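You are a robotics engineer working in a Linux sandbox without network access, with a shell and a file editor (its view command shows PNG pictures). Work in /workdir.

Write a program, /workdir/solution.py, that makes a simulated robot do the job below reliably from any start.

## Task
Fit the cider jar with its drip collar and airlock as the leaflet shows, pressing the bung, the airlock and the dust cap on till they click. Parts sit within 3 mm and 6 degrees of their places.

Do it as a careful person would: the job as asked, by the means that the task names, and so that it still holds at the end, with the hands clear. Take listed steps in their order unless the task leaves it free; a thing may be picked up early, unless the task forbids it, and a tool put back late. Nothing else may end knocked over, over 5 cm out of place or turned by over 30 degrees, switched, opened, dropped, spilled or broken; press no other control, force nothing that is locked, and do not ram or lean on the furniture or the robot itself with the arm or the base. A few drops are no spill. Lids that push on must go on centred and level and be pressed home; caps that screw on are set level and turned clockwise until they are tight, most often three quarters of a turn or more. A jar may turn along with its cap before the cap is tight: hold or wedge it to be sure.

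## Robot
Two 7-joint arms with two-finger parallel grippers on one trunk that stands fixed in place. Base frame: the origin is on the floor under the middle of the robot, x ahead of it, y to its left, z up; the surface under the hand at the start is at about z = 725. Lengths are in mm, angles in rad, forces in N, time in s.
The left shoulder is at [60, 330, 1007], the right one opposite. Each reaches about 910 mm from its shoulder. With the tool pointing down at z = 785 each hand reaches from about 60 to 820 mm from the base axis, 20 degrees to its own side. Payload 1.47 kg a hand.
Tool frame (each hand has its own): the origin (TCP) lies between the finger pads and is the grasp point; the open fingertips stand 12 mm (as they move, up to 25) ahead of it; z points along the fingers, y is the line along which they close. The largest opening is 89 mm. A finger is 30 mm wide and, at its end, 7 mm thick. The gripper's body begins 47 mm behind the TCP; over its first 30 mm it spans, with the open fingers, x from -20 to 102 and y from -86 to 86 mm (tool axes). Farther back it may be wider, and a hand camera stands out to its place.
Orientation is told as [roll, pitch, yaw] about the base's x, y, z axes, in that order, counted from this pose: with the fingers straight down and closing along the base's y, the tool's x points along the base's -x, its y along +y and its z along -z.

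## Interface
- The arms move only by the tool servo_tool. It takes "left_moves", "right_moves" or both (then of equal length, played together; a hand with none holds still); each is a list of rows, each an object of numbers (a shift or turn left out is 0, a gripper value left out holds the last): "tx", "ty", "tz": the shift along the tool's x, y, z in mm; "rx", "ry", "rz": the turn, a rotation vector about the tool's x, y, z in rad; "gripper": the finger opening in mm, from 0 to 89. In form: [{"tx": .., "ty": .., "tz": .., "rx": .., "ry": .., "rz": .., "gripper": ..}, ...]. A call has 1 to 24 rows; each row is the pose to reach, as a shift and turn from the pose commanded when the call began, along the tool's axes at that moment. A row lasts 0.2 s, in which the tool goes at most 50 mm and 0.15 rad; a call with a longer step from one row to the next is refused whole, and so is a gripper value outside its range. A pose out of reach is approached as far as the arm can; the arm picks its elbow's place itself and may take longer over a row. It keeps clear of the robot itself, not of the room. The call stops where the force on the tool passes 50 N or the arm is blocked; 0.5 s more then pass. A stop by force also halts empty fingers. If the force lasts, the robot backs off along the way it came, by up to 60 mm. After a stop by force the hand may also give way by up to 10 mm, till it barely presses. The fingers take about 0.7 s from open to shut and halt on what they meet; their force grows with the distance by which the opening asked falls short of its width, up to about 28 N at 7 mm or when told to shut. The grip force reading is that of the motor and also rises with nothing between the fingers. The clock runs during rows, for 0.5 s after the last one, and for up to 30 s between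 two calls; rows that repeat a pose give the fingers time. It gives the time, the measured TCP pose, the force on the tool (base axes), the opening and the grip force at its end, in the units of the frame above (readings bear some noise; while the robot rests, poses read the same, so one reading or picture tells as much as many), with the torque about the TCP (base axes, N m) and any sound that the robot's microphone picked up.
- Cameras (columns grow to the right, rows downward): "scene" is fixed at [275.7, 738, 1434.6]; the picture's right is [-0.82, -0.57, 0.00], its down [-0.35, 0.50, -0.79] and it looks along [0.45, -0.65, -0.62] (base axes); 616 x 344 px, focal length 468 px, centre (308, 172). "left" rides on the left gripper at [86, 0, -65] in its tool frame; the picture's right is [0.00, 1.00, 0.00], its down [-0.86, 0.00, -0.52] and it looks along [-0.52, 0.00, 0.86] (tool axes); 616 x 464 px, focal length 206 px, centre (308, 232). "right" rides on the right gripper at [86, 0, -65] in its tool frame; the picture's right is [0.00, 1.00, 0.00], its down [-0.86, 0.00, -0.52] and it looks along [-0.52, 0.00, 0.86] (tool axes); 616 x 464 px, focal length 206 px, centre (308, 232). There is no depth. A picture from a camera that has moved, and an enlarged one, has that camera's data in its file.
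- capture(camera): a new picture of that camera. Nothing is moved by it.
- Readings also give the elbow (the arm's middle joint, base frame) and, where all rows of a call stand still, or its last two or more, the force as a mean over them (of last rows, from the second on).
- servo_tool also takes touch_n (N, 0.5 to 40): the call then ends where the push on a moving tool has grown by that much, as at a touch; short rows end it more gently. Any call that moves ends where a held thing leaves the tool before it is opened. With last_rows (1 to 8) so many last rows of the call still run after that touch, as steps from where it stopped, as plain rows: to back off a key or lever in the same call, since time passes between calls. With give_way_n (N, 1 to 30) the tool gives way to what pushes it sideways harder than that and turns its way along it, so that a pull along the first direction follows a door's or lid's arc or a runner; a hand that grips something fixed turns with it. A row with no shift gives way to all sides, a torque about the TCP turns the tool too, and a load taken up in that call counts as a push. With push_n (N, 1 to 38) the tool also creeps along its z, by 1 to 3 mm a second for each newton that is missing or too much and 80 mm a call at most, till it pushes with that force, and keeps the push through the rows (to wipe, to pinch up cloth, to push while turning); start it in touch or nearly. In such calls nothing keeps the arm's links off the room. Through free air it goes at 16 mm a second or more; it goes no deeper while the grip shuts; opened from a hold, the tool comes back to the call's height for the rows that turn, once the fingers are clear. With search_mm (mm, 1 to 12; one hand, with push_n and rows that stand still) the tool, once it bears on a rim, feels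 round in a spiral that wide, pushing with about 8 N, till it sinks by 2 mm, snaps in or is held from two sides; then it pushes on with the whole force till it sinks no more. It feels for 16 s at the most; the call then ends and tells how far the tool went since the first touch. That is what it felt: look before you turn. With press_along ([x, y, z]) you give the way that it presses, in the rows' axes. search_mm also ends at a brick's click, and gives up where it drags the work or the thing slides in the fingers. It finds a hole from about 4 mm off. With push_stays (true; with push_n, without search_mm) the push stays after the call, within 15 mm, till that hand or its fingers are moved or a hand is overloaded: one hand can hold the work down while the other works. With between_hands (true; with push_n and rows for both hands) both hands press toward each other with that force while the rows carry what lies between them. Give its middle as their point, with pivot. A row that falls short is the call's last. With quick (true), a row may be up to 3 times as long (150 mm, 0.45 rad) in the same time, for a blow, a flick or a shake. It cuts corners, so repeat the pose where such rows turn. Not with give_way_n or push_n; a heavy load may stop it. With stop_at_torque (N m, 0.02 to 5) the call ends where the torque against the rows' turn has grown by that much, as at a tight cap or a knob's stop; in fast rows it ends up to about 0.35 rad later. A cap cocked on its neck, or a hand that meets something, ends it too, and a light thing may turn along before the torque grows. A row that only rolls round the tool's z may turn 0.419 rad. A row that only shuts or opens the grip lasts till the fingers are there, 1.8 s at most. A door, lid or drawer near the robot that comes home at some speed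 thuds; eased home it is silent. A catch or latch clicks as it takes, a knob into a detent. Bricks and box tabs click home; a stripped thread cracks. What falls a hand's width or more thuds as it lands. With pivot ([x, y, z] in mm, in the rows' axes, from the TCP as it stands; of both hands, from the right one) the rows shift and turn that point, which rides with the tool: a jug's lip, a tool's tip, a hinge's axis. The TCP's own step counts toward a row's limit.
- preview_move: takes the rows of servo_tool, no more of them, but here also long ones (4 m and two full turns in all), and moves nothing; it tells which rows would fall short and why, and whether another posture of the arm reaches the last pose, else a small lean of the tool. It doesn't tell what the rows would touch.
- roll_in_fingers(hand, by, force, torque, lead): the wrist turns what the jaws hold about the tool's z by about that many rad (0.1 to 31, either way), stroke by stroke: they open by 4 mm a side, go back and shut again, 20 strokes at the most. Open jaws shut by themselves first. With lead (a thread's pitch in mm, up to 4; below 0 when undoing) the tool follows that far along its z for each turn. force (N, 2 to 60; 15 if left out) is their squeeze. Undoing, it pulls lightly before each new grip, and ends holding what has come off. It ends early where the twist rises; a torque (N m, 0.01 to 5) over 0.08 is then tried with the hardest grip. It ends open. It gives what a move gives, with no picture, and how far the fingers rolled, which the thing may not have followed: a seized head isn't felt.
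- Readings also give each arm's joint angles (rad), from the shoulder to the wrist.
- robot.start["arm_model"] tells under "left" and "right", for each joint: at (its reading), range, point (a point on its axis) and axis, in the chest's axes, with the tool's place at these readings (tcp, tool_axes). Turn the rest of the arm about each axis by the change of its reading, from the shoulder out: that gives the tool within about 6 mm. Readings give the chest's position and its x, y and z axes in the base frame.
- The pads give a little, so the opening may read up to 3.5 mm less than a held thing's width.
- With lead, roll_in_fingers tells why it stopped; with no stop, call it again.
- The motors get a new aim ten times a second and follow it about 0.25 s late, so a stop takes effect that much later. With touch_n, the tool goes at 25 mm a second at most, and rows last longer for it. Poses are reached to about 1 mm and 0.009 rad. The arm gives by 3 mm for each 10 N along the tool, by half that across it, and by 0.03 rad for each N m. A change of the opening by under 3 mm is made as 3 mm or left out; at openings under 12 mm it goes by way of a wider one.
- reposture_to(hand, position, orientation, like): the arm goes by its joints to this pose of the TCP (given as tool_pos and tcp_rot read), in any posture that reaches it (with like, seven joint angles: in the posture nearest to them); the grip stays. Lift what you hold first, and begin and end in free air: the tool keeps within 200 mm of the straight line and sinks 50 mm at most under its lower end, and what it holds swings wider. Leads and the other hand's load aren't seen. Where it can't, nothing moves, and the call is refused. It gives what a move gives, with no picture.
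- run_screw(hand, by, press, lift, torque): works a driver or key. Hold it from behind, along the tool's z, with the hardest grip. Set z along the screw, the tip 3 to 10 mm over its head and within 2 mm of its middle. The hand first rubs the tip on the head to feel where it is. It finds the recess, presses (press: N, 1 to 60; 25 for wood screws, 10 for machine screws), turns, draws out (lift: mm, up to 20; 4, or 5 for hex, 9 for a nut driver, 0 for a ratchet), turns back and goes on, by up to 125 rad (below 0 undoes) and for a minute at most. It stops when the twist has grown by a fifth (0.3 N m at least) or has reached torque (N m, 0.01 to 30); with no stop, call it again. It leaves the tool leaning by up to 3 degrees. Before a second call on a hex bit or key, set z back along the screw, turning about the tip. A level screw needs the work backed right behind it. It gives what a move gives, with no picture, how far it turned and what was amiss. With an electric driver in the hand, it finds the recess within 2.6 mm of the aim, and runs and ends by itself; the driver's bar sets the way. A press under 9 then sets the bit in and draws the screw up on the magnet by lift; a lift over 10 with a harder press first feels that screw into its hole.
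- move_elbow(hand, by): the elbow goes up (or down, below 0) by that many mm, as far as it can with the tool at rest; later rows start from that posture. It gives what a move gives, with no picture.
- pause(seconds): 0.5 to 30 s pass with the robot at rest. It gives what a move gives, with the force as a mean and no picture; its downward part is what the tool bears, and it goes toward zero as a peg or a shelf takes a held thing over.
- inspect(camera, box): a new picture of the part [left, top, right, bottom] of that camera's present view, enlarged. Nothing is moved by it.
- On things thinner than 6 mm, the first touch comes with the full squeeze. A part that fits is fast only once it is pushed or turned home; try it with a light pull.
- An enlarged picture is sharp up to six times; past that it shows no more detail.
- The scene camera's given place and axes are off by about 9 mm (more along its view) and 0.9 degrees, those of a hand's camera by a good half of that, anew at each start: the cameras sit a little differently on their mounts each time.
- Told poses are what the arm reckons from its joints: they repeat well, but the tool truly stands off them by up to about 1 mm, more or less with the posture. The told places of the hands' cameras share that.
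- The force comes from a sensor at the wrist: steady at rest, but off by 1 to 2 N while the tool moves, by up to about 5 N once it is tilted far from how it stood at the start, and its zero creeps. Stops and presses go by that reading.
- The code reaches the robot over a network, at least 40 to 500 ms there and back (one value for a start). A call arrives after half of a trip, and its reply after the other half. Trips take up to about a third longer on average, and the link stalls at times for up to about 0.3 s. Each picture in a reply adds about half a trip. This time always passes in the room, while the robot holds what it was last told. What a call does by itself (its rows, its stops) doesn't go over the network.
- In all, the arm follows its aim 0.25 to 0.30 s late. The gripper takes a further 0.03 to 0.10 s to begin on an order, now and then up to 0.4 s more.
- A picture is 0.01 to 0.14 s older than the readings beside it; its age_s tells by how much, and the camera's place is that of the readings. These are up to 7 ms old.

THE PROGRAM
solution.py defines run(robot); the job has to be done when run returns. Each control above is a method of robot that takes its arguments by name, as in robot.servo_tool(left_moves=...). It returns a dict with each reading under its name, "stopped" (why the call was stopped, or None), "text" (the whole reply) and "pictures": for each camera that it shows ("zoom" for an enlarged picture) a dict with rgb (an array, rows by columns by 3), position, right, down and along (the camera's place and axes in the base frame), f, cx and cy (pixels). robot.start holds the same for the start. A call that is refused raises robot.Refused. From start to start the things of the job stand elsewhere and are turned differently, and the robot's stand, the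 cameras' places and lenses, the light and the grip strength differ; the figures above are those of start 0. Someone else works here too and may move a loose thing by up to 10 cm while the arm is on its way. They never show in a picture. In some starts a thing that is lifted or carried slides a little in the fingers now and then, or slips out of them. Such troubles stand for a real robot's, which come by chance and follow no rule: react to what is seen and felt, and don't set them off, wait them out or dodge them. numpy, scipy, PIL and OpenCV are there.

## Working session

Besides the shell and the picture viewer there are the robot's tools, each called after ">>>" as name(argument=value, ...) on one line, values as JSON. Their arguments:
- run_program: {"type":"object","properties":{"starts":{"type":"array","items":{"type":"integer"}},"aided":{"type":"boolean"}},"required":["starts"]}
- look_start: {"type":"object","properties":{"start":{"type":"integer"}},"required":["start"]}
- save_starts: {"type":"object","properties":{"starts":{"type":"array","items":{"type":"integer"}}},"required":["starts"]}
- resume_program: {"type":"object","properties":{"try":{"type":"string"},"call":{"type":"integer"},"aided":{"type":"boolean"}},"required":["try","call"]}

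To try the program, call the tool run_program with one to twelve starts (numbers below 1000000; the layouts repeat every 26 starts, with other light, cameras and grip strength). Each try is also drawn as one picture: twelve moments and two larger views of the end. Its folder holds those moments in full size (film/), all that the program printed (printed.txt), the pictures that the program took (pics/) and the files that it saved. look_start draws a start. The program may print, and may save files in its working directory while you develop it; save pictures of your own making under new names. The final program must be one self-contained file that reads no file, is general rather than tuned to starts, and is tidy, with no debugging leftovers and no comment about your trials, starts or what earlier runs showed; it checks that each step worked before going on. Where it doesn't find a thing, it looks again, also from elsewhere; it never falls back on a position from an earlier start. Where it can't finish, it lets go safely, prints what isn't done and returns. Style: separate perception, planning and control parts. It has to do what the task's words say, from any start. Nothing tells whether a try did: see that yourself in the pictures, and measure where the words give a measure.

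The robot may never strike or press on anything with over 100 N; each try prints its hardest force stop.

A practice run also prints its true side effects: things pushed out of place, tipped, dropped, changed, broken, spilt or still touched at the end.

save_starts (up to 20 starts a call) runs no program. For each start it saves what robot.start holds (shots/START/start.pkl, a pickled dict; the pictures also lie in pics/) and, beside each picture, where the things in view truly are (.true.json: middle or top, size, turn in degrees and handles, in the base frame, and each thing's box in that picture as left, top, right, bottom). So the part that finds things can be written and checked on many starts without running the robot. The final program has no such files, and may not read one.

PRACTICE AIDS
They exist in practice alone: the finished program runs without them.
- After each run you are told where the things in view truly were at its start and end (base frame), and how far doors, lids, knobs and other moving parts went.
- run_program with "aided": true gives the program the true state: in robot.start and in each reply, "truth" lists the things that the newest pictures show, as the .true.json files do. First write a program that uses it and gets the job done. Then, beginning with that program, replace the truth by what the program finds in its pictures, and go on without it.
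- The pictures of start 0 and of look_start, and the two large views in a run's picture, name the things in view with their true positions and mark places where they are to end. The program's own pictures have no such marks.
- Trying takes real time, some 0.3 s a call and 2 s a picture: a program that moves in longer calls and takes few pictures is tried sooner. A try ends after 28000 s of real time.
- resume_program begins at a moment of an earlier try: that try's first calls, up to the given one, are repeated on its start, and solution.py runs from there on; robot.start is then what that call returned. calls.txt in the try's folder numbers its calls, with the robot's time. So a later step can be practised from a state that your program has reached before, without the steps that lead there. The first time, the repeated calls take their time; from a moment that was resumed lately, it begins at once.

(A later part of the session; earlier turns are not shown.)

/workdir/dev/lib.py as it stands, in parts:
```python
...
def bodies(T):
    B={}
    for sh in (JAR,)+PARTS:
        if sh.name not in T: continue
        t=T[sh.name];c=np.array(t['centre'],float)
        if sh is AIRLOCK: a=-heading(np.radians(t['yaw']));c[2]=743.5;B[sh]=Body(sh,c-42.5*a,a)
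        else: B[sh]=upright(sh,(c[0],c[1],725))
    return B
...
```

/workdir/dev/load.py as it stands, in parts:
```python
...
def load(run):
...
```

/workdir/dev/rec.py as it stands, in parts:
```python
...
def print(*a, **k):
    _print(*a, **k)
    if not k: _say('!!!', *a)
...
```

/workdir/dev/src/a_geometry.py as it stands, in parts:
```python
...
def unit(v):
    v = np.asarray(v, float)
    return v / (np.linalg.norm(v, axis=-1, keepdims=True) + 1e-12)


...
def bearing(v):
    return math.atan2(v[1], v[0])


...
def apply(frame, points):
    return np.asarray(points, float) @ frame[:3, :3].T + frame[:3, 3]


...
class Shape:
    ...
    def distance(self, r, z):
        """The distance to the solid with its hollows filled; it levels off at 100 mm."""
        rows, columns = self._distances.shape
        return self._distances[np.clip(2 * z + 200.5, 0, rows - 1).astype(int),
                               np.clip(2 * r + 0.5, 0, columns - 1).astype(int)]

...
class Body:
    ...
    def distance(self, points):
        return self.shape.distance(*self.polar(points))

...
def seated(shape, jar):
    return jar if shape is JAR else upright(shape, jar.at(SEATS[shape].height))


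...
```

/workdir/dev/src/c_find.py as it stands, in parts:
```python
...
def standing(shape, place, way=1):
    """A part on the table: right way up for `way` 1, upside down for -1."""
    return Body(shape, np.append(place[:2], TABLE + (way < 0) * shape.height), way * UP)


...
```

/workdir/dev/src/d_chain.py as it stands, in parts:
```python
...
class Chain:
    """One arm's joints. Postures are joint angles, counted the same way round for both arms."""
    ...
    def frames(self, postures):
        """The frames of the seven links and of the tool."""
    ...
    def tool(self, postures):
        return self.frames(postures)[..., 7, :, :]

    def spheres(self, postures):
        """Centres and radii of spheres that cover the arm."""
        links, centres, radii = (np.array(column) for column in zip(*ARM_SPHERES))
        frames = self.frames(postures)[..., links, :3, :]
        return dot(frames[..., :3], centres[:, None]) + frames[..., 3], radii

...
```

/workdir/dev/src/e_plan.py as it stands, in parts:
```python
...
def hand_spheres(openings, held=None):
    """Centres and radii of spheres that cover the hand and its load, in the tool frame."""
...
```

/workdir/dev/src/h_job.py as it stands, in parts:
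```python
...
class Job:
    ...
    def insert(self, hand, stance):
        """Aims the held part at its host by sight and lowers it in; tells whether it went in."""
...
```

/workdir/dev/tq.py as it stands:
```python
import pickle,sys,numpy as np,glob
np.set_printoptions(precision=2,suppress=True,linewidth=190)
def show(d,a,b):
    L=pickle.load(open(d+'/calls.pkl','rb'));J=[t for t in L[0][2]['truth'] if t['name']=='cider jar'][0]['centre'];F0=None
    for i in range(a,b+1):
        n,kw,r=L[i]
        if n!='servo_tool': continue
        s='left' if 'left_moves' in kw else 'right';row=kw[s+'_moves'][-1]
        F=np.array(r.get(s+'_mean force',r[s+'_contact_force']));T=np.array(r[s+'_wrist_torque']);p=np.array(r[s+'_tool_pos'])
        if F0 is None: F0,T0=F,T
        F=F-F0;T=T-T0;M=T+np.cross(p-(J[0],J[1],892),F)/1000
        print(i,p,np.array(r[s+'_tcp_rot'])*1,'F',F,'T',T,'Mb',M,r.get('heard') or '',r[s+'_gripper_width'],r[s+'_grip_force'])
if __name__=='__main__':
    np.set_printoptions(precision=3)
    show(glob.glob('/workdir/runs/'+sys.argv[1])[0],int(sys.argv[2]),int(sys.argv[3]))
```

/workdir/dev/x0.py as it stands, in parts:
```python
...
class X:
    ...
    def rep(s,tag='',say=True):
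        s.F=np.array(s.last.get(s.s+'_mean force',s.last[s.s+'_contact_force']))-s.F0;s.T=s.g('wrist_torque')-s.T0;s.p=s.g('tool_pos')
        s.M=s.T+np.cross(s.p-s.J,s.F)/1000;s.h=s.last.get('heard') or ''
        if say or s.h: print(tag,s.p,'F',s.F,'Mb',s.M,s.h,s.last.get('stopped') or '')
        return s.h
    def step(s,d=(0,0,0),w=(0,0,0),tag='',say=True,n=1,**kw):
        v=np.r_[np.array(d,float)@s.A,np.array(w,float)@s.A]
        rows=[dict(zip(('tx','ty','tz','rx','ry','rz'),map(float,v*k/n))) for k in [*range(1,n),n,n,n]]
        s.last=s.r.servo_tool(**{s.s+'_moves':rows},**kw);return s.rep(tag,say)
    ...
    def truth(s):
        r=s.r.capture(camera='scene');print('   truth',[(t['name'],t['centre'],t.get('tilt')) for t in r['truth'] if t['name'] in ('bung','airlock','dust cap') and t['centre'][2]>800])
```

```bash
cd /workdir; cat > dev/t14.py <<'E'
exec(open('/workdir/dev/lib.py').read())
import re
rows=[]
for d in sorted(glob.glob('/workdir/runs/029_start*')):
    L=pickle.load(open(d+'/calls.pkl','rb'));tr=open(d+'/trace.txt').read().split('\n');S0=L[0][2]
    cur=None;segs=[]
    for l in tr:
        m=re.match(r' *(\d+) (lower|press)',l)
        if m: cur=[m.group(2),[]];segs.append(cur)
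        m=re.match(r' *(\d+) +nudge \[(.*?)\] at \[(.*?)\] F \[(.*?)\]',l)
        if m: cur[1].append((int(m.group(1)),*[np.array(m.group(k).split(),float) for k in(2,3,4)]))
    for kind,st in segs:
        st=[s for s in st if s[1][2]<-1.4 and s[3][2]>1]
        if len(st)<5: continue
        n,kw,r=L[st[-1][0]];side='left' if 'left_moves' in kw else 'right';C=Chain(S0['arm_model'][side],S0['chest position']);q=np.array(r[side+'_joint angles'])*C.signs
        rad=unit((st[0][2]-C.shoulder)*(1,1,0));tan=np.cross(UP,rad)
        D=np.cumsum([s[1] for s in st],0)-np.array([s[2]-st[0][2] for s in st]);F=np.array([s[3] for s in st])
        rows.append((q,C,D,F,kind))
        if kind=='press':
            print(d[-7:],side,'z',st[0][2][2],'dist %.0f'%np.linalg.norm((st[0][2]-C.shoulder)[:2]),'tool az-rad %.2f'%(bearing(C.tool(q)[:3,2])-bearing(rad)))
            print('   Fr',F@rad,'\n   Ft',F@tan,'\n   Fz',F[:,2],' z',np.array([s[2][2]-st[0][2][2] for s in st]))
def jac(C,q):
    fr=C.frames(q);ax=fr[np.arange(7),:3,2-np.arange(7)%2];return np.cross(ax,fr[7,:3,3]-fr[:7,:3,3]).T/1000
A=[];b=[]
for q,C,D,F,k in rows:
    J=jac(C,q);F=F-F.mean(0);D=D-D.mean(0)
    for d,f in zip(D,F): A.append(-J*(J.T@f));b.append(d)
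from scipy.optimize import nnls
A=np.vstack(A);b=np.concatenate(b);c,res=nnls(A,b);print('compliance mrad/Nm',c,res/len(b)**.5)
for q,C,D,F,k in rows:
    J=jac(C,q);d=J@(c*(J.T@UP));M=J@np.diag(c)@J.T
    rad=unit((C.tool(q)[:3,3]-C.shoulder)*(1,1,0));tan=np.cross(UP,rad)
    e=D+F@M; sl=np.polyfit(F[:,2],-(D+(F*(1,1,0))@M),1)[0]
    print(k,'model r,t,z',np.array([d@rad,d@tan,d[2]]),'meas',np.array([sl@rad,sl@tan,sl[2]]),'lat compl',np.array([rad@M@rad,tan@M@tan]))
E
OMP_NUM_THREADS=1 python3 dev/t14.py
```

```text
_start0 left z 987.44 dist 640 tool az-rad 0.01
   Fr [-0.18 -0.38 -0.67  0.45 -1.95 -0.24 -0.78] 
   Ft [-0.04  0.11  0.08  0.18  0.06  0.45  0.11] 
   Fz [2.51 3.79 4.91 5.6  7.97 9.01 9.98]  z [ 0.  -0.2 -0.4 -0.5 -0.8 -0.9 -1.7]
_start1 left z 934.7 dist 596 tool az-rad 0.39
   Fr [-0.33  0.1  -1.49 -0.58 -0.72 -1.78 -2.47 -2.26 -2.64 -2.88 -1.57] 
   Ft [-0.14 -0.59 -0.13  0.09  0.12  0.16  0.2  -0.29 -0.37  0.3   0.17] 
   Fz [ 2.7   4.18  5.68  7.99  9.28 11.9  13.34 15.63 16.98 19.2  19.42]  z [ 0.    0.   -0.1  -0.1  -0.1  -0.2  -0.2  -0.2  -0.3  -0.39 -1.2 ]
_start1 right z 987.73 dist 777 tool az-rad -0.01
   Fr [-0.17 -0.38 -0.59 -0.81  0.01 -1.09 -0.28 -0.15 -0.63] 
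   Ft [-0.13 -0.16 -0.18 -0.15 -0.17 -0.15 -0.27 -0.28  0.05] 
   Fz [ 2.54  3.79  4.72  5.66  7.2   8.39  9.53  9.74 11.06]  z [ 0.  -0.1 -0.2 -0.4 -0.6 -0.7 -1.2 -1.5 -2. ]
start10 left z 990.56 dist 568 tool az-rad -0.01
   Fr [-0.32  0.26 -0.62  0.74 -0.53 -0.74 -0.37] 
   Ft [ 0.13 -0.12  0.18  0.39 -0.17 -0.34  0.8 ] 
   Fz [ 2.98  4.54  5.96  6.59  8.36  9.65 10.62]  z [ 0.   -0.09 -0.29 -0.38 -0.57 -0.96 -1.76]
_start2 right z 987.5 dist 769 tool az-rad 0.01
   Fr [-0.13 -0.39 -0.59 -0.75 -1.2   0.04  0.02 -0.21 -1.37] 
   Ft [-0.   -0.05 -0.02 -0.02 -0.01  0.22  0.26  0.69  0.35] 
   Fz [ 2.42  3.58  4.42  5.21  6.77  7.64  8.52  9.61 10.82]  z [ 0.   -0.2  -0.29 -0.49 -0.69 -0.78 -0.88 -1.48 -1.87]
_start3 right z 988.77 dist 718 tool az-rad 0.02
   Fr [-0.09 -0.35 -0.74  0.39 -0.82 -0.   -0.   -1.38] 
   Ft [ 0.   -0.12 -0.13 -0.02 -0.2  -0.08 -0.04 -0.14] 
   Fz [ 2.49  3.86  4.81  5.46  7.62  8.65  9.77 11.24]  z [ 0.    0.   -0.2  -0.3  -0.49 -0.59 -0.69 -1.78]
_start4 left z 935.51 dist 557 tool az-rad 0.02
   Fr [ 0.01 -1.12 -1.93 -0.6  -0.62 -1.77 -2.5  -2.81 -1.98 -2.59] 
   Ft [ 0.06  0.09  0.15  0.1   0.1   0.07  0.13 -0.36  0.14  0.27] 
   Fz [ 1.82  5.3   6.9   8.79 10.08 12.92 14.52 17.02 18.01 20.06]  z [ 0.   0.   0.  -0.1 -0.1 -0.1 -0.2 -0.2 -0.3 -1.1]
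_start5 left z 935.39 dist 618 tool az-rad 0.39
   Fr [-0.12 -1.04 -1.69 -1.6  -0.96 -1.77 -2.37 -2.1  -2.37 -2.25 -2.52] 
   Ft [-0.1  -0.09  0.    0.48 -0.05 -0.08 -0.08  0.38  0.43 -0.08 -0.16] 
   Fz [ 2.16  5.27  6.74  8.82  9.6  12.03 13.42 15.45 16.71 18.9  19.54]  z [ 0.  -0.1 -0.1 -0.1 -0.1 -0.2 -0.2 -0.3 -0.3 -0.2 -1.2]
_start5 left z 989.61 dist 601 tool az-rad -0.01
   Fr [-0.19 -0.45 -0.85 -1.36 -2.24 -0.44 -1.7 ] 
   Ft [ 0.06  0.08  0.13  0.17  0.16 -0.13  0.31] 
   Fz [2.16 4.38 5.55 6.87 9.32 9.88 8.38]  z [ 0.  -0.3 -0.5 -0.6 -0.6 -1.7 -5.1]
_start7 left z 991.36 dist 606 tool az-rad -0.02
   Fr [ 0.09 -0.03 -0.27 -0.08  0.07 -0.54 -0.67] 
   Ft [ 0.04  0.01  0.08  0.01 -0.03 -0.24 -0.03] 
   Fz [ 2.22  5.01  6.47  7.61  8.54  9.88 11.17]  z [ 0.   -0.39 -0.59 -0.79 -0.89 -1.59 -2.09]
_start9 right z 987.77 dist 619 tool az-rad -0.07
   Fr [-0.57 -0.93 -1.48 -0.61 -0.68 -0.96 -1.91] 
   Ft [0.24 0.27 0.33 0.42 0.34 0.49 0.01] 
   Fz [ 2.74  4.19  5.48  6.26  8.22  9.01 10.26]  z [ 0.   0.  -0.2 -0.3 -0.5 -1.1 -1.6]
compliance mrad/Nm [0.27 1.86 0.   0.88 0.   0.   0.  ] 0.7445308870042252
lower model r,t,z [ 0.22 -0.    0.97] meas [ 0.19 -0.    0.9 ] lat compl [0.08 0.12]
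lower model r,t,z [0.13 0.02 1.14] meas [0.   0.01 0.97] lat compl [0.02 0.14]
press model r,t,z [ 0.14 -0.    0.95] meas [ 0.06 -0.03  0.98] lat compl [0.06 0.11]
lower model r,t,z [0.23 0.01 0.82] meas [ 0.2  -0.02  0.84] lat compl [0.12 0.09]
press model r,t,z [0.2  0.01 0.82] meas [ 0.16 -0.01  0.82] lat compl [0.1  0.09]
lower model r,t,z [ 0.14 -0.07  0.62] meas [ 0.07  0.01 -0.11] lat compl [0.07 0.11]
press model r,t,z [0.12 0.   1.38] meas [ 0.08 -0.    1.17] lat compl [0.04 0.16]
lower model r,t,z [0.22 0.   0.79] meas [ 0.24 -0.01  0.85] lat compl [0.12 0.09]
lower model r,t,z [0.12 0.06 0.57] meas [ 0.07 -0.01  0.61] lat compl [0.06 0.1 ]
press model r,t,z [0.13 0.01 0.76] meas [ 0.04 -0.    0.98] lat compl [0.07 0.09]
lower model r,t,z [0.21 0.02 0.54] meas [ 0.19 -0.01  0.67] lat compl [0.14 0.06]
lower model r,t,z [0.22 0.01 0.98] meas [ 0.19 -0.    0.92] lat compl [0.08 0.12]
lower model r,t,z [0.17 0.01 0.92] meas [ 0.08 -0.01  0.84] lat compl [0.06 0.11]
press model r,t,z [ 0.13 -0.01  1.35] meas [ 0.11 -0.01  1.24] lat compl [0.04 0.16]
lower model r,t,z [0.22 0.01 0.79] meas [ 0.22 -0.02  0.81] lat compl [0.11 0.09]
lower model r,t,z [0.17 0.02 0.72] meas [0.1  0.01 0.67] lat compl [0.09 0.08]
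press model r,t,z [ 0.13 -0.01  1.18] meas [ 0.   -0.03  1.04] lat compl [0.05 0.14]
lower model r,t,z [0.24 0.02 0.75] meas [ 0.24 -0.02  0.84] lat compl [0.14 0.08]
press model r,t,z [0.2  0.01 0.72] meas [ 0.14 -0.    0.75] lat compl [0.11 0.08]
lower model r,t,z [0.23 0.01 0.87] meas [ 0.22 -0.01  0.87] lat compl [0.11 0.1 ]
press model r,t,z [0.2  0.   0.87] meas [ 0.16 -0.04  0.85] lat compl [0.09 0.1 ]
lower model r,t,z [ 0.2  -0.02  0.84] meas [ 0.13 -0.02  0.93] lat compl [0.1 0.1]
press model r,t,z [0.14 0.   0.85] meas [0.11 0.   0.77] lat compl [0.07 0.1 ]
lower model r,t,z [0.21 0.01 0.53] meas [ 0.19 -0.01  0.68] lat compl [0.14 0.06]
lower model r,t,z [ 0.17 -0.02  1.02] meas [ 0.12 -0.01  0.87] lat compl [0.05 0.13]
lower model r,t,z [ 0.25 -0.01  0.94] meas [ 0.22 -0.03  0.98] lat compl [0.12 0.1 ]
lower model r,t,z [ 0.15 -0.05  0.75] meas [0.11 0.01 0.73] lat compl [0.06 0.11]
press model r,t,z [0.13 0.   0.87] meas [ 0.11 -0.06  0.84] lat compl [0.07 0.1 ]
lower model r,t,z [0.23 0.02 0.79] meas [ 0.2  -0.01  0.84] lat compl [0.13 0.09]
lower model r,t,z [ 0.17 -0.02  1.08] meas [0.09 0.03 0.94] lat compl [0.05 0.13]
lower model r,t,z [0.23 0.01 0.73] meas [ 0.21 -0.01  0.82] lat compl [0.13 0.08]
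lower model r,t,z [ 0.16 -0.    0.63] meas [0.13 0.01 0.7 ] lat compl [0.09 0.07]
press model r,t,z [0.13 0.01 0.9 ] meas [ 0.11 -0.01  1.  ] lat compl [0.07 0.1 ]
```

```bash
cd /workdir; python3 dev/tq.py 029_start5 407 416; python3 - <<'E'
import pickle,numpy as np
L=pickle.load(open('/workdir/runs/029_start5/calls.pkl','rb'));print(L[407][2]['left_mean force'],L[407][2]['left_wrist_torque'])
E
cat dev/x0.py - > solution.py <<'E'
def run(robot):
    x=X(robot,'left',(665,190),(0,0,0),(0,0,0));x.rep();x.F0=x.F-(-0.46,-0.02,9.88);x.T0=x.T;x.rep()
    x.step(tag='hold')
    for k in range(8):
        if x.step((-.05,0,-.4),tag='small'): break
    for k in range(3): x.step(tag='hold')
    x.step((1,0,25));x.truth()
E
```

```text
407 [644.5 189.9 994.2] [ 0.651  1.236 -2.712] F [0. 0. 0.] T [0. 0. 0.] Mb [0. 0. 0.]  0.0 21.6
408 [644.5 189.6 989.2] [ 0.66   1.24  -2.705] F [-0.37  0.24  1.31] T [ 0.   -0.03 -0.01] Mb [-0.003 -0.05  -0.007]  0.0 22.3
409 [644.4 189.6 988.9] [ 0.661  1.241 -2.703] F [-0.17  0.1   2.16] T [-0.01 -0.06  0.  ] Mb [ 0.014 -0.049  0.001]  0.0 21.9
410 [644.6 189.7 988.6] [ 0.672  1.244 -2.695] F [-0.42  0.18  4.38] T [-0.01 -0.09  0.01] Mb [ 0.041 -0.076  0.014]  0.0 22.2
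411 [644.7 189.7 988.4] [ 0.676  1.246 -2.689] F [-0.8   0.33  5.55] T [-0.02 -0.12  0.01] Mb [ 0.035 -0.129  0.019]  0.0 22.4
412 [644.8 189.7 988.3] [ 0.68   1.248 -2.686] F [-1.28  0.48  6.87] T [-0.02 -0.11  0.01] Mb [ 0.042 -0.149  0.024]  0.0 22.3
413 [644.4 189.7 988.3] [ 0.688  1.252 -2.677] F [-2.14  0.68  9.32] T [-0.03 -0.15  0.01] Mb [ 0.051 -0.239  0.035]  0.0 22.5
414 [644.1 189.9 987.2] [ 0.695  1.253 -2.673] F [-0.46 -0.02  9.88] T [-0.05 -0.2  -0.02] Mb [ 0.109 -0.116 -0.012]  0.0 22.1
415 [644.5 189.8 983.8] [ 0.682  1.248 -2.683] F [-1.58  0.7   8.38] T [-0.03 -0.07 -0.07] Mb [ 0.038 -0.11  -0.054] snap, pop 0.0 22.3
416 [644.4 189.8 984.3] [ 0.661  1.239 -2.704] F [-0.03  0.16  1.88] T [-0.02 -0.08 -0.01] Mb [-0.005 -0.059 -0.012]  0.0 21.8
[0.27, -0.14, 0.69] [0.03, 0.13, 0.03]
```

>>> resume_program(try="029_start5", call=414, aided=true)

```text
start 5: the program ran to its end; ended at 678 s after 9 calls; force stops 0; side effects: none; picture: runs/032_start5/film.png
truly, at the start (base frame, mm): cider jar middle [657.0, 174.0, 807.0], turned -87.0 degrees; drip collar middle [729.0, 496.0, 733.0], turned 57.0 degrees; float middle [507.0, 54.0, 745.0], turned 16.0 degrees; bung middle [707.0, 357.0, 742.0], turned -89.0 degrees; airlock middle [798.0, -51.0, 743.0], turned -64.0 degrees; dust cap middle [599.0, 26.0, 732.0], turned -175.0 degrees; airlock holder middle [690.0, 10.0, 739.0], turned -90.0 degrees
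truly, at the end (base frame, mm): cider jar middle [665.0, 190.0, 807.0], turned -87.0 degrees; drip collar middle [665.0, 189.0, 871.0], turned 24.0 degrees; float middle [665.0, 190.0, 932.0], turned 37.0 degrees; bung middle [665.0, 190.0, 892.0], turned -145.0 degrees; airlock middle [665.0, 190.0, 922.0], turned -60.0 degrees; dust cap middle [665.0, 190.0, 960.0], turned -162.0 degrees; airlock holder middle [690.0, 10.0, 739.0], turned -90.0 degrees; leaflet middle [928.0, 391.0, 858.0], turned -95.0 degrees
 [644.3 189.5 987.5] F [-0.19 -0.16 10.57] Mb [-0.01  0.13  0.01]  
 [644.3 189.5 987.5] F [-0.46 -0.02  9.88] Mb [-0.    0.16  0.  ]  
hold [644.3 189.5 987.5] F [-0.47  0.02  9.98] Mb [-0.01  0.16 -0.01]  
small [644.3 189.6 987.5] F [-0.45  0.04  9.98] Mb [-0.01  0.16 -0.  ]  
small [644.3 189.6 987.5] F [-0.45  0.06  9.98] Mb [-0.01  0.15 -0.  ]  
small [644.  189.9 987.2] F [-0.09  0.17 10.31] Mb [-0.02  0.17  0.01] snap 
hold [644.2 189.9 987.2] F [-2.2   0.98 10.96] Mb [-0.08 -0.   -0.01]  
hold [644.3 189.9 987.2] F [-2.09  0.95 10.89] Mb [-0.08  0.02 -0.02]  
hold [644.3 189.9 987.2] F [-2.    0.92 10.87] Mb [-0.08  0.04 -0.03]  
 [ 644.5  190.4 1004. ] F [ 0.03  0.14 -0.1 ] Mb [ 0.02  0.18 -0.  ]  
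   truth [('bung', [665.0, 190.0, 892.0], 0), ('airlock', [665.0, 190.0, 922.0], 0), ('dust cap', [665.0, 190.0, 960.0], 0)]
```

```bash
cd /workdir; sed -n '/^152 /,/^345 /p' runs/029_start5/trace.txt | grep -v "nudge\|grip " | cut -c1-175 | head -60
```

```text
152     recognise_on_jar bung [656.97 172.25 892.88] [-0.01  0.    1.  ] sup 0.79 n 148 ev 50  ERR [-0.03 -1.75  0.88] 0.5s
152 find_on_table airlock t=235 real 329
154     recognise_part airlock [797.89 -53.33 742.35] [-0.44  0.9   0.  ] sup 0.78 n 294 ev 97  ERR [-0.11 -2.33 -0.65] 2.0s
154 fetch airlock t=238 real 335
160 pick right  t=252 real 349
161     refit_resting airlock [787.99 -42.99 742.11] [-0.42  0.91 -0.  ] sup 0.01 n 283 ev -126  ERR [-62.01 -36.99  -1.89] 0.2s
161 !!! airlock: it is not where it was
161 back_off t=252 real 350
162 look_round t=254 real 352
193     recognise_jar cider jar [657.93 172.25 807.5 ] [0. 0. 1.] sup 0.75 n 579 ev 174  ERR [ 0.93 -1.75  0.5 ] 4.5s
193 find_on_table airlock t=301 real 416
196     recognise_part airlock [849.96  -8.82 742.73] [-0.37  0.93  0.  ] sup 0.79 n 297 ev 100  ERR [-0.04 -2.82 -1.27] 2.4s
196 fetch airlock t=309 real 428
199 pick left  t=318 real 435
200     refit_resting airlock [849.36  -7.6  743.02] [-0.37  0.93  0.  ] sup 0.80 n 257 ev 91  ERR [-0.64 -1.6  -0.98] 0.4s
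202     refit_resting airlock [849.39  -7.53 743.32] [-0.37  0.93  0.  ] sup 0.81 n 160 ev 58  ERR [-0.61 -1.53 -0.68] 0.2s
203     <<  stopped in row 5 (left hand): the force on the tool changed 
203 !!! airlock: the fingers met something on the way to it
203 back_off t=325 real 447
204 look_round t=327 real 449
235     recognise_jar cider jar [663.14 181.72 807.5 ] [0. 0. 1.] sup 0.58 n 579 ev 73  ERR [-0.86 -2.28  0.5 ] 8.9s
235 find_on_table airlock t=374 real 519
238     recognise_part airlock [849.73  -8.9  741.97] [-0.37  0.93  0.  ] sup 0.79 n 297 ev 101  ERR [-0.27 -2.9  -2.03] 2.3s
238 fetch airlock t=383 real 530
238 !!! airlock: no arm can take it where it lies
238 back_off t=383 real 531
238 look_round t=383 real 531
266     recognise_jar cider jar [663.72 181.58 807.5 ] [0. 0. 1.] sup 0.53 n 579 ev 47  ERR [-0.28 -2.42  0.5 ] 3.9s
266 find_on_table airlock t=426 real 587
269     recognise_part airlock [849.85  -8.71 742.26] [-0.37  0.93  0.  ] sup 0.78 n 297 ev 98  ERR [-0.15 -2.71 -1.74] 2.7s
269 fetch airlock t=435 real 597
269 !!! airlock: no arm can take it where it lies
269 back_off t=435 real 598
269 look_round t=435 real 598
297     recognise_jar cider jar [663.55 182.36 807.5 ] [0. 0. 1.] sup 0.64 n 579 ev 110  ERR [-0.45 -1.64  0.5 ] 5.6s
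297 find_on_table airlock t=480 real 653
300     recognise_part airlock [849.65  -9.03 742.85] [-0.37  0.93  0.  ] sup 0.78 n 297 ev 99  ERR [-0.35 -3.03 -1.15] 2.7s
300 fetch airlock t=489 real 663
303 pick left  t=497 real 670
304     refit_resting airlock [849.39  -7.97 743.34] [-0.37  0.93  0.  ] sup 0.81 n 258 ev 92  ERR [-0.61 -1.97 -0.66] 0.2s
306     refit_resting airlock [849.57  -7.61 743.67] [-0.37  0.93  0.  ] sup 0.83 n 138 ev 53  ERR [-0.43 -1.61 -0.33] 0.2s
310     fit_in_hand airlock [824.3  -12.86 801.17] [-0.38  0.92  0.01] sup 0.79 n 233 ev 80 shift [-0.49 -0.62 -0.87] turn 0.4 ERR [-0.7  -0.86  0.17] 0.2s
310 deliver left t=507 real 688
316     fit_in_hand airlock [662.82 182.19 974.22] [ 0.01 -0.    1.  ] sup 0.80 n 215 ev 76 shift [-0.1   0.09  0.07] turn 0.1 ERR [-1.18 -1.81  0.22] 0.1s
316 insert left  t=518 real 703
317     fit_upright bung [664.27 188.5  892.07] [0. 0. 1.] sup 0.87 n 131 ev 55  ERR [-0.73 -1.5   0.07] 0.2s
319     fit_in_hand airlock [664.39 188.05 962.78] [-0.  0.  1.] sup 0.84 n 194 ev 75 shift [-0.01  0.06  0.06] turn 0.1 ERR [-0.61 -1.95 -0.22] 0.2s
319     fit_upright bung [664.1  188.38 892.03] [0. 0. 1.] sup 0.91 n 147 ev 67  ERR [-0.9  -1.62  0.03] 0.2s
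321     fit_in_hand airlock [664.42 188.48 957.33] [-0. -0.  1.] sup 0.84 n 196 ev 75 shift [-0.    0.01 -0.02] turn 0.0 ERR [-0.58 -1.52  0.33] 0.2s
321     fit_upright bung [664.15 188.38 892.07] [0. 0. 1.] sup 0.90 n 145 ev 65  ERR [-0.85 -1.62  0.07] 0.2s
322 lower left  t=525 real 717
324     <<  stopped in row 6 (left hand): the force on the tool changed 
339     << snap 
343 find_on_jar airlock left t=558 real 787
344     recognise_on_jar airlock [664.19 188.54 921.53] [ 0. -0.  1.] sup 0.81 n 234 ev 85  ERR [-0.81 -1.46 -0.47] 0.2s
344 find_on_table float t=558 real 789
348     recognise_part float [506.82  53.38 744.68] [0. 0. 1.] sup 0.92 n 150 ev 71  ERR [-0.18 -0.62 -0.32] 1.1s
348 fetch float t=563 real 800
351 pick left  t=570 real 810
352     refit_resting float [505.46  52.65 745.55] [ 0. -0.  1.] sup 0.91 n 150 ev 69  ERR [-1.54 -1.35  0.55] 0.1s
```

```bash
cd /workdir; cat > dev/t15.py <<'E'
exec(open('/workdir/dev/lib.py').read())
d=glob.glob('/workdir/runs/'+sys.argv[1])[0];L=pickle.load(open(d+'/calls.pkl','rb'));S0=L[0][2];side=sys.argv[2];C=Chain(S0['arm_model'][side],S0['chest position'])
J=bodies({t['name']:t for t in S0['truth']})[JAR]
for i in range(int(sys.argv[3]),int(sys.argv[4])+1):
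    n,kw,r=L[i]
    for t in r.get('truth',[]):
        if t['name']=='cider jar': J=standing(JAR,np.array(t['centre'],float))
    if side+'_joint angles' not in r: continue
    q=np.array(r[side+'_joint angles'])*C.signs;c,rad=C.spheres(q);hc,hr=hand_spheres([r[side+'_gripper_width']]);hc=apply(C.tool(q),hc)
    st=[seated(s,J) for s in (JAR,COLLAR,BUNG)];dist=lambda p:np.min([b.distance(p) for b in st],0)
    print(i,n[:5],q,np.array(r[side+'_contact_force']),J.foot[:2],'\n    arm',(dist(c)-rad).round()[3:],'hand',(dist(hc)-hr)[:10].round(),(dist(hc)-hr)[10:].min().round())
E
python3 dev/t15.py 029_start5 left 198 204; python3 dev/t15.py 029_start5 left 302 311; ls runs/029_start5/film | head -20
```

```text
198 repos [-0.5   0.83  0.19  1.13 -0.28  0.68 -1.14] [ 0.4 -0.1  0. ] [657. 174.] 
    arm [78. 80. 76. 65. 53. 56. 61. 74. 87.] hand [ 96. 105. 118. 116. 114. 121. 116.  98.  92. 110.] 100.0
199 repos [-0.63  1.11  0.4   1.03 -0.87  0.5  -1.74] [0.4 0.1 0.3] [657. 174.] 
    arm [78. 80. 76. 72. 59. 64. 62. 75. 63.] hand [58. 74. 82. 52. 76. 81. 40. 74. 82. 24.] 100.0
201 servo [-0.54  1.33  0.36  0.76 -0.85  0.51 -1.77] [ 0.3 -0.2  0.1] [660. 176.] 
    arm [78. 80. 62. 36. 21. 29. 44. 54. 51.] hand [56. 76. 78. 47. 78. 83. 52. 75. 81. 36.] 100.0
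203 servo [-0.53  1.35  0.36  0.76 -0.85  0.51 -1.76] [0.1 0.7 2.6] [664. 184.] 
    arm [78. 77. 56. 33. 21. 24. 36. 46. 43.] hand [59. 73. 79. 40. 76. 85. 46. 74. 81. 31.] 100.0
204 servo [-0.58  1.2   0.36  0.95 -0.86  0.48 -1.73] [ 0.6 -0.1  0.1] [664. 184.] 
    arm [78. 80. 76. 61. 42. 49. 59. 59. 55.] hand [58. 75. 79. 41. 74. 81. 38. 78. 83. 24.] 100.0
302 repos [-0.45  0.81  0.08  1.13 -0.15  0.64 -1.19] [0.3 0.2 0.2] [664. 184.] 
    arm [78. 80. 76. 71. 61. 65. 69. 81. 91.] hand [ 96. 111. 118. 116. 114. 121. 116. 104. 100. 116.] 100.0
303 repos [-0.53  1.07  0.2   1.07 -0.62  0.43 -1.84] [-0.1 -0.1  0.2] [664. 184.] 
    arm [78. 80. 76. 74. 61. 67. 66. 79. 63.] hand [58. 74. 82. 52. 76. 81. 38. 74. 82. 24.] 100.0
305 servo [-0.46  1.32  0.18  0.76 -0.6   0.47 -1.85] [0.3 0.3 0.2] [666. 186.] 
    arm [78. 80. 60. 34. 24. 30. 46. 53. 51.] hand [57. 75. 78. 47. 78. 84. 50. 74. 81. 36.] 100.0
307 servo [-0.46  1.31  0.19  0.8  -0.6   0.45 -1.86] [0.4 0.2 0.7] [665. 188.] 
    arm [78. 80. 59. 32. 22. 27. 42. 52. 48.] hand [58. 74. 78. 43. 77. 85. 47. 74. 81. 32.] 100.0
308 servo [-0.46  1.32  0.18  0.79 -0.6   0.46 -1.85] [0.2 0.3 1.1] [666. 189.] 
    arm [78. 80. 58. 33. 23. 28. 42. 52. 48.] hand [58. 74. 78. 43. 77. 85. 47. 74. 81. 32.] 100.0
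309 servo [-0.52  1.07  0.21  1.07 -0.61  0.43 -1.85] [0.3 0.3 0. ] [665. 190.] 
    arm [78. 80. 76. 74. 61. 70. 68. 76. 60.] hand [57. 73. 80. 50. 76. 82. 36. 74. 82. 23.] 100.0
311 repos [-0.54  1.01  0.23  1.09 -0.6   0.49 -1.88] [0.3 0.1 0.1] [665. 190.] 
    arm [78. 80. 76. 74. 68. 69. 68. 83. 83.] hand [64. 75. 89. 74. 78. 87. 53. 74. 82. 38.] 100.0
00_0s.png
01_22s.png
02_61s.png
03_86s.png
04_126s.png
05_161s.png
06_223s.png
07_278s.png
08_388s.png
09_480s.png
10_631s.png
11_679s.png
```

```bash
cd /workdir; cat dev/mont.py | head -20; python3 - <<'E'
import sys;sys.path.insert(0,'/workdir/dev')
import cv2,glob,numpy as np
fs=['029_start6/o231_recognise_on_jar.jpg','029_start4/o283_recognise_on_jar.jpg','029_start9/o275_recognise_on_jar.jpg','029_start5/o202_refit_resting.jpg','029_start5/o235_recognise_jar.jpg','029_start1/o252_recognise_on_jar.jpg']
ims=[cv2.resize(cv2.imread('/workdir/runs/'+f),(616,464)) for f in fs]
cv2.imwrite('/workdir/dev/a.png',np.vstack([np.hstack(ims[:3]),np.hstack(ims[3:])]))
E
```

```text
import sys,pickle,cv2,numpy as np
def mont(ims,cols,out,scale=1.0):
    H=max(i.shape[0] for i in ims);W=max(i.shape[1] for i in ims)
    ims=[cv2.copyMakeBorder(i,0,H-i.shape[0],0,W-i.shape[1],0) for i in ims]
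    while len(ims)%cols: ims.append(ims[0]*0)
    a=np.vstack([np.hstack(ims[i:i+cols]) for i in range(0,len(ims),cols)])
    if scale!=1: a=cv2.resize(a,None,fx=scale,fy=scale,interpolation=cv2.INTER_AREA)
    cv2.imwrite(out,a)
if __name__=='__main__':
    D=pickle.load(open(sys.argv[1],'rb'))['pics']
    if len(sys.argv)<3:
        for i,p in enumerate(D): print(i,p['cam'],p['tag'],p['f'])
    else:
        idx=eval(sys.argv[2]); ims=[]
        for i in idx:
            im=np.ascontiguousarray(D[i]['rgb'][:,:,::-1]).copy(); cv2.putText(im,f"{i} {D[i]['tag']}",(5,20),0,0.6,(0,255,255),2); ims.append(im)
        mont(ims,int(sys.argv[3]),'dev/a.png',float(sys.argv[4]) if len(sys.argv)>4 else 1)
```

View /workdir/dev/a.png

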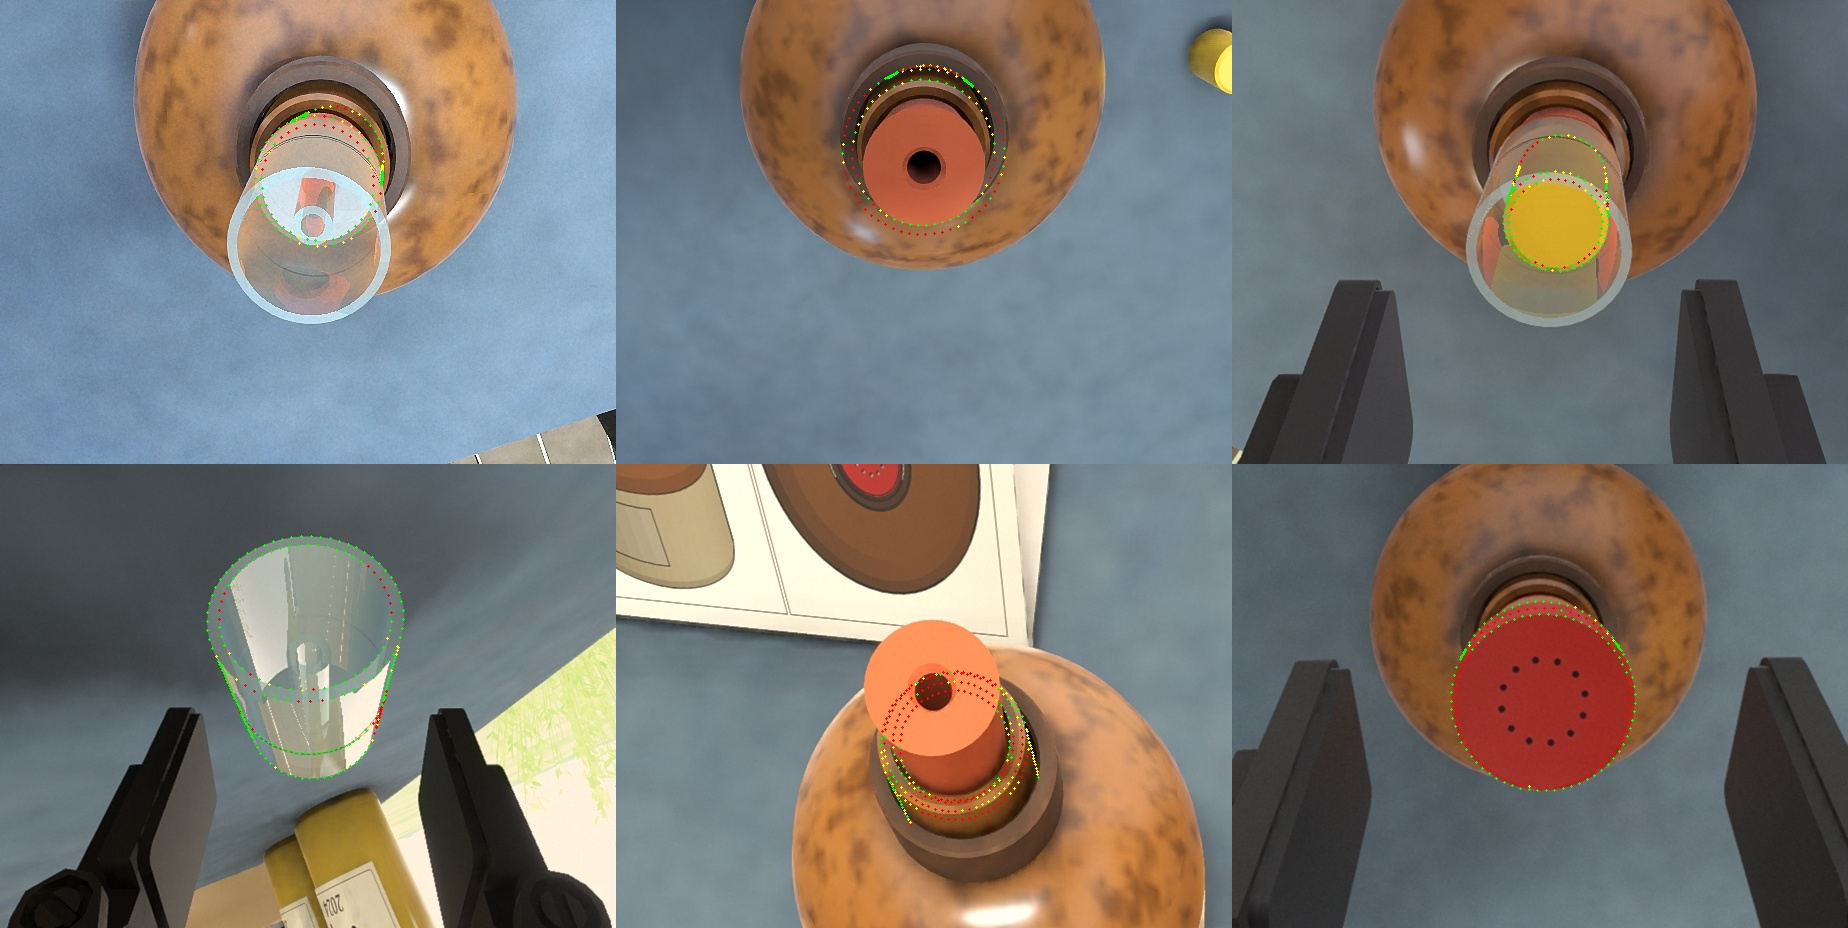

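```bash
cd /workdir; cat dev/build.sh; ls dev dev/src; wc -l dev/src/*; dev/build.sh dev/rec.py; wc solution.py
```

```text
#!/bin/sh
cd /workdir; cat dev/src/*.py "$@" > solution.py; python3 -m py_compile solution.py && echo built
dev:
a.png
arm1.py
b.png
ba.py
ba22.pkl
base0.py
build.sh
exp1.py
exp2.py
exp3.py
exp4.py
exp5.py
exp6.py
fing.py
hcls.py
k0.py
lib.py
load.py
m1.py
mf.py
mom.py
mont.py
q.py
rec.py
sc0.png
sc1.png
sc2.png
show.py
src
t1.py
t10.py
t11.py
t12.py
t13.py
t14.py
t15.py
t2.py
t3.py
t4.py
t5.py
t6.py
t7.py
t8.py
t9.py
tab.py
tab2.py
tq.py
x0.py

dev/src:
a_geometry.py
b_fit.py
c_find.py
d_chain.py
e_plan.py
f_hand.py
g_bench.py
h_job.py
  271 dev/src/a_geometry.py
  312 dev/src/b_fit.py
  252 dev/src/c_find.py
  108 dev/src/d_chain.py
  318 dev/src/e_plan.py
  174 dev/src/f_hand.py
  131 dev/src/g_bench.py
  256 dev/src/h_job.py
 1822 total
built
 1894 10026 86769 solution.py
```

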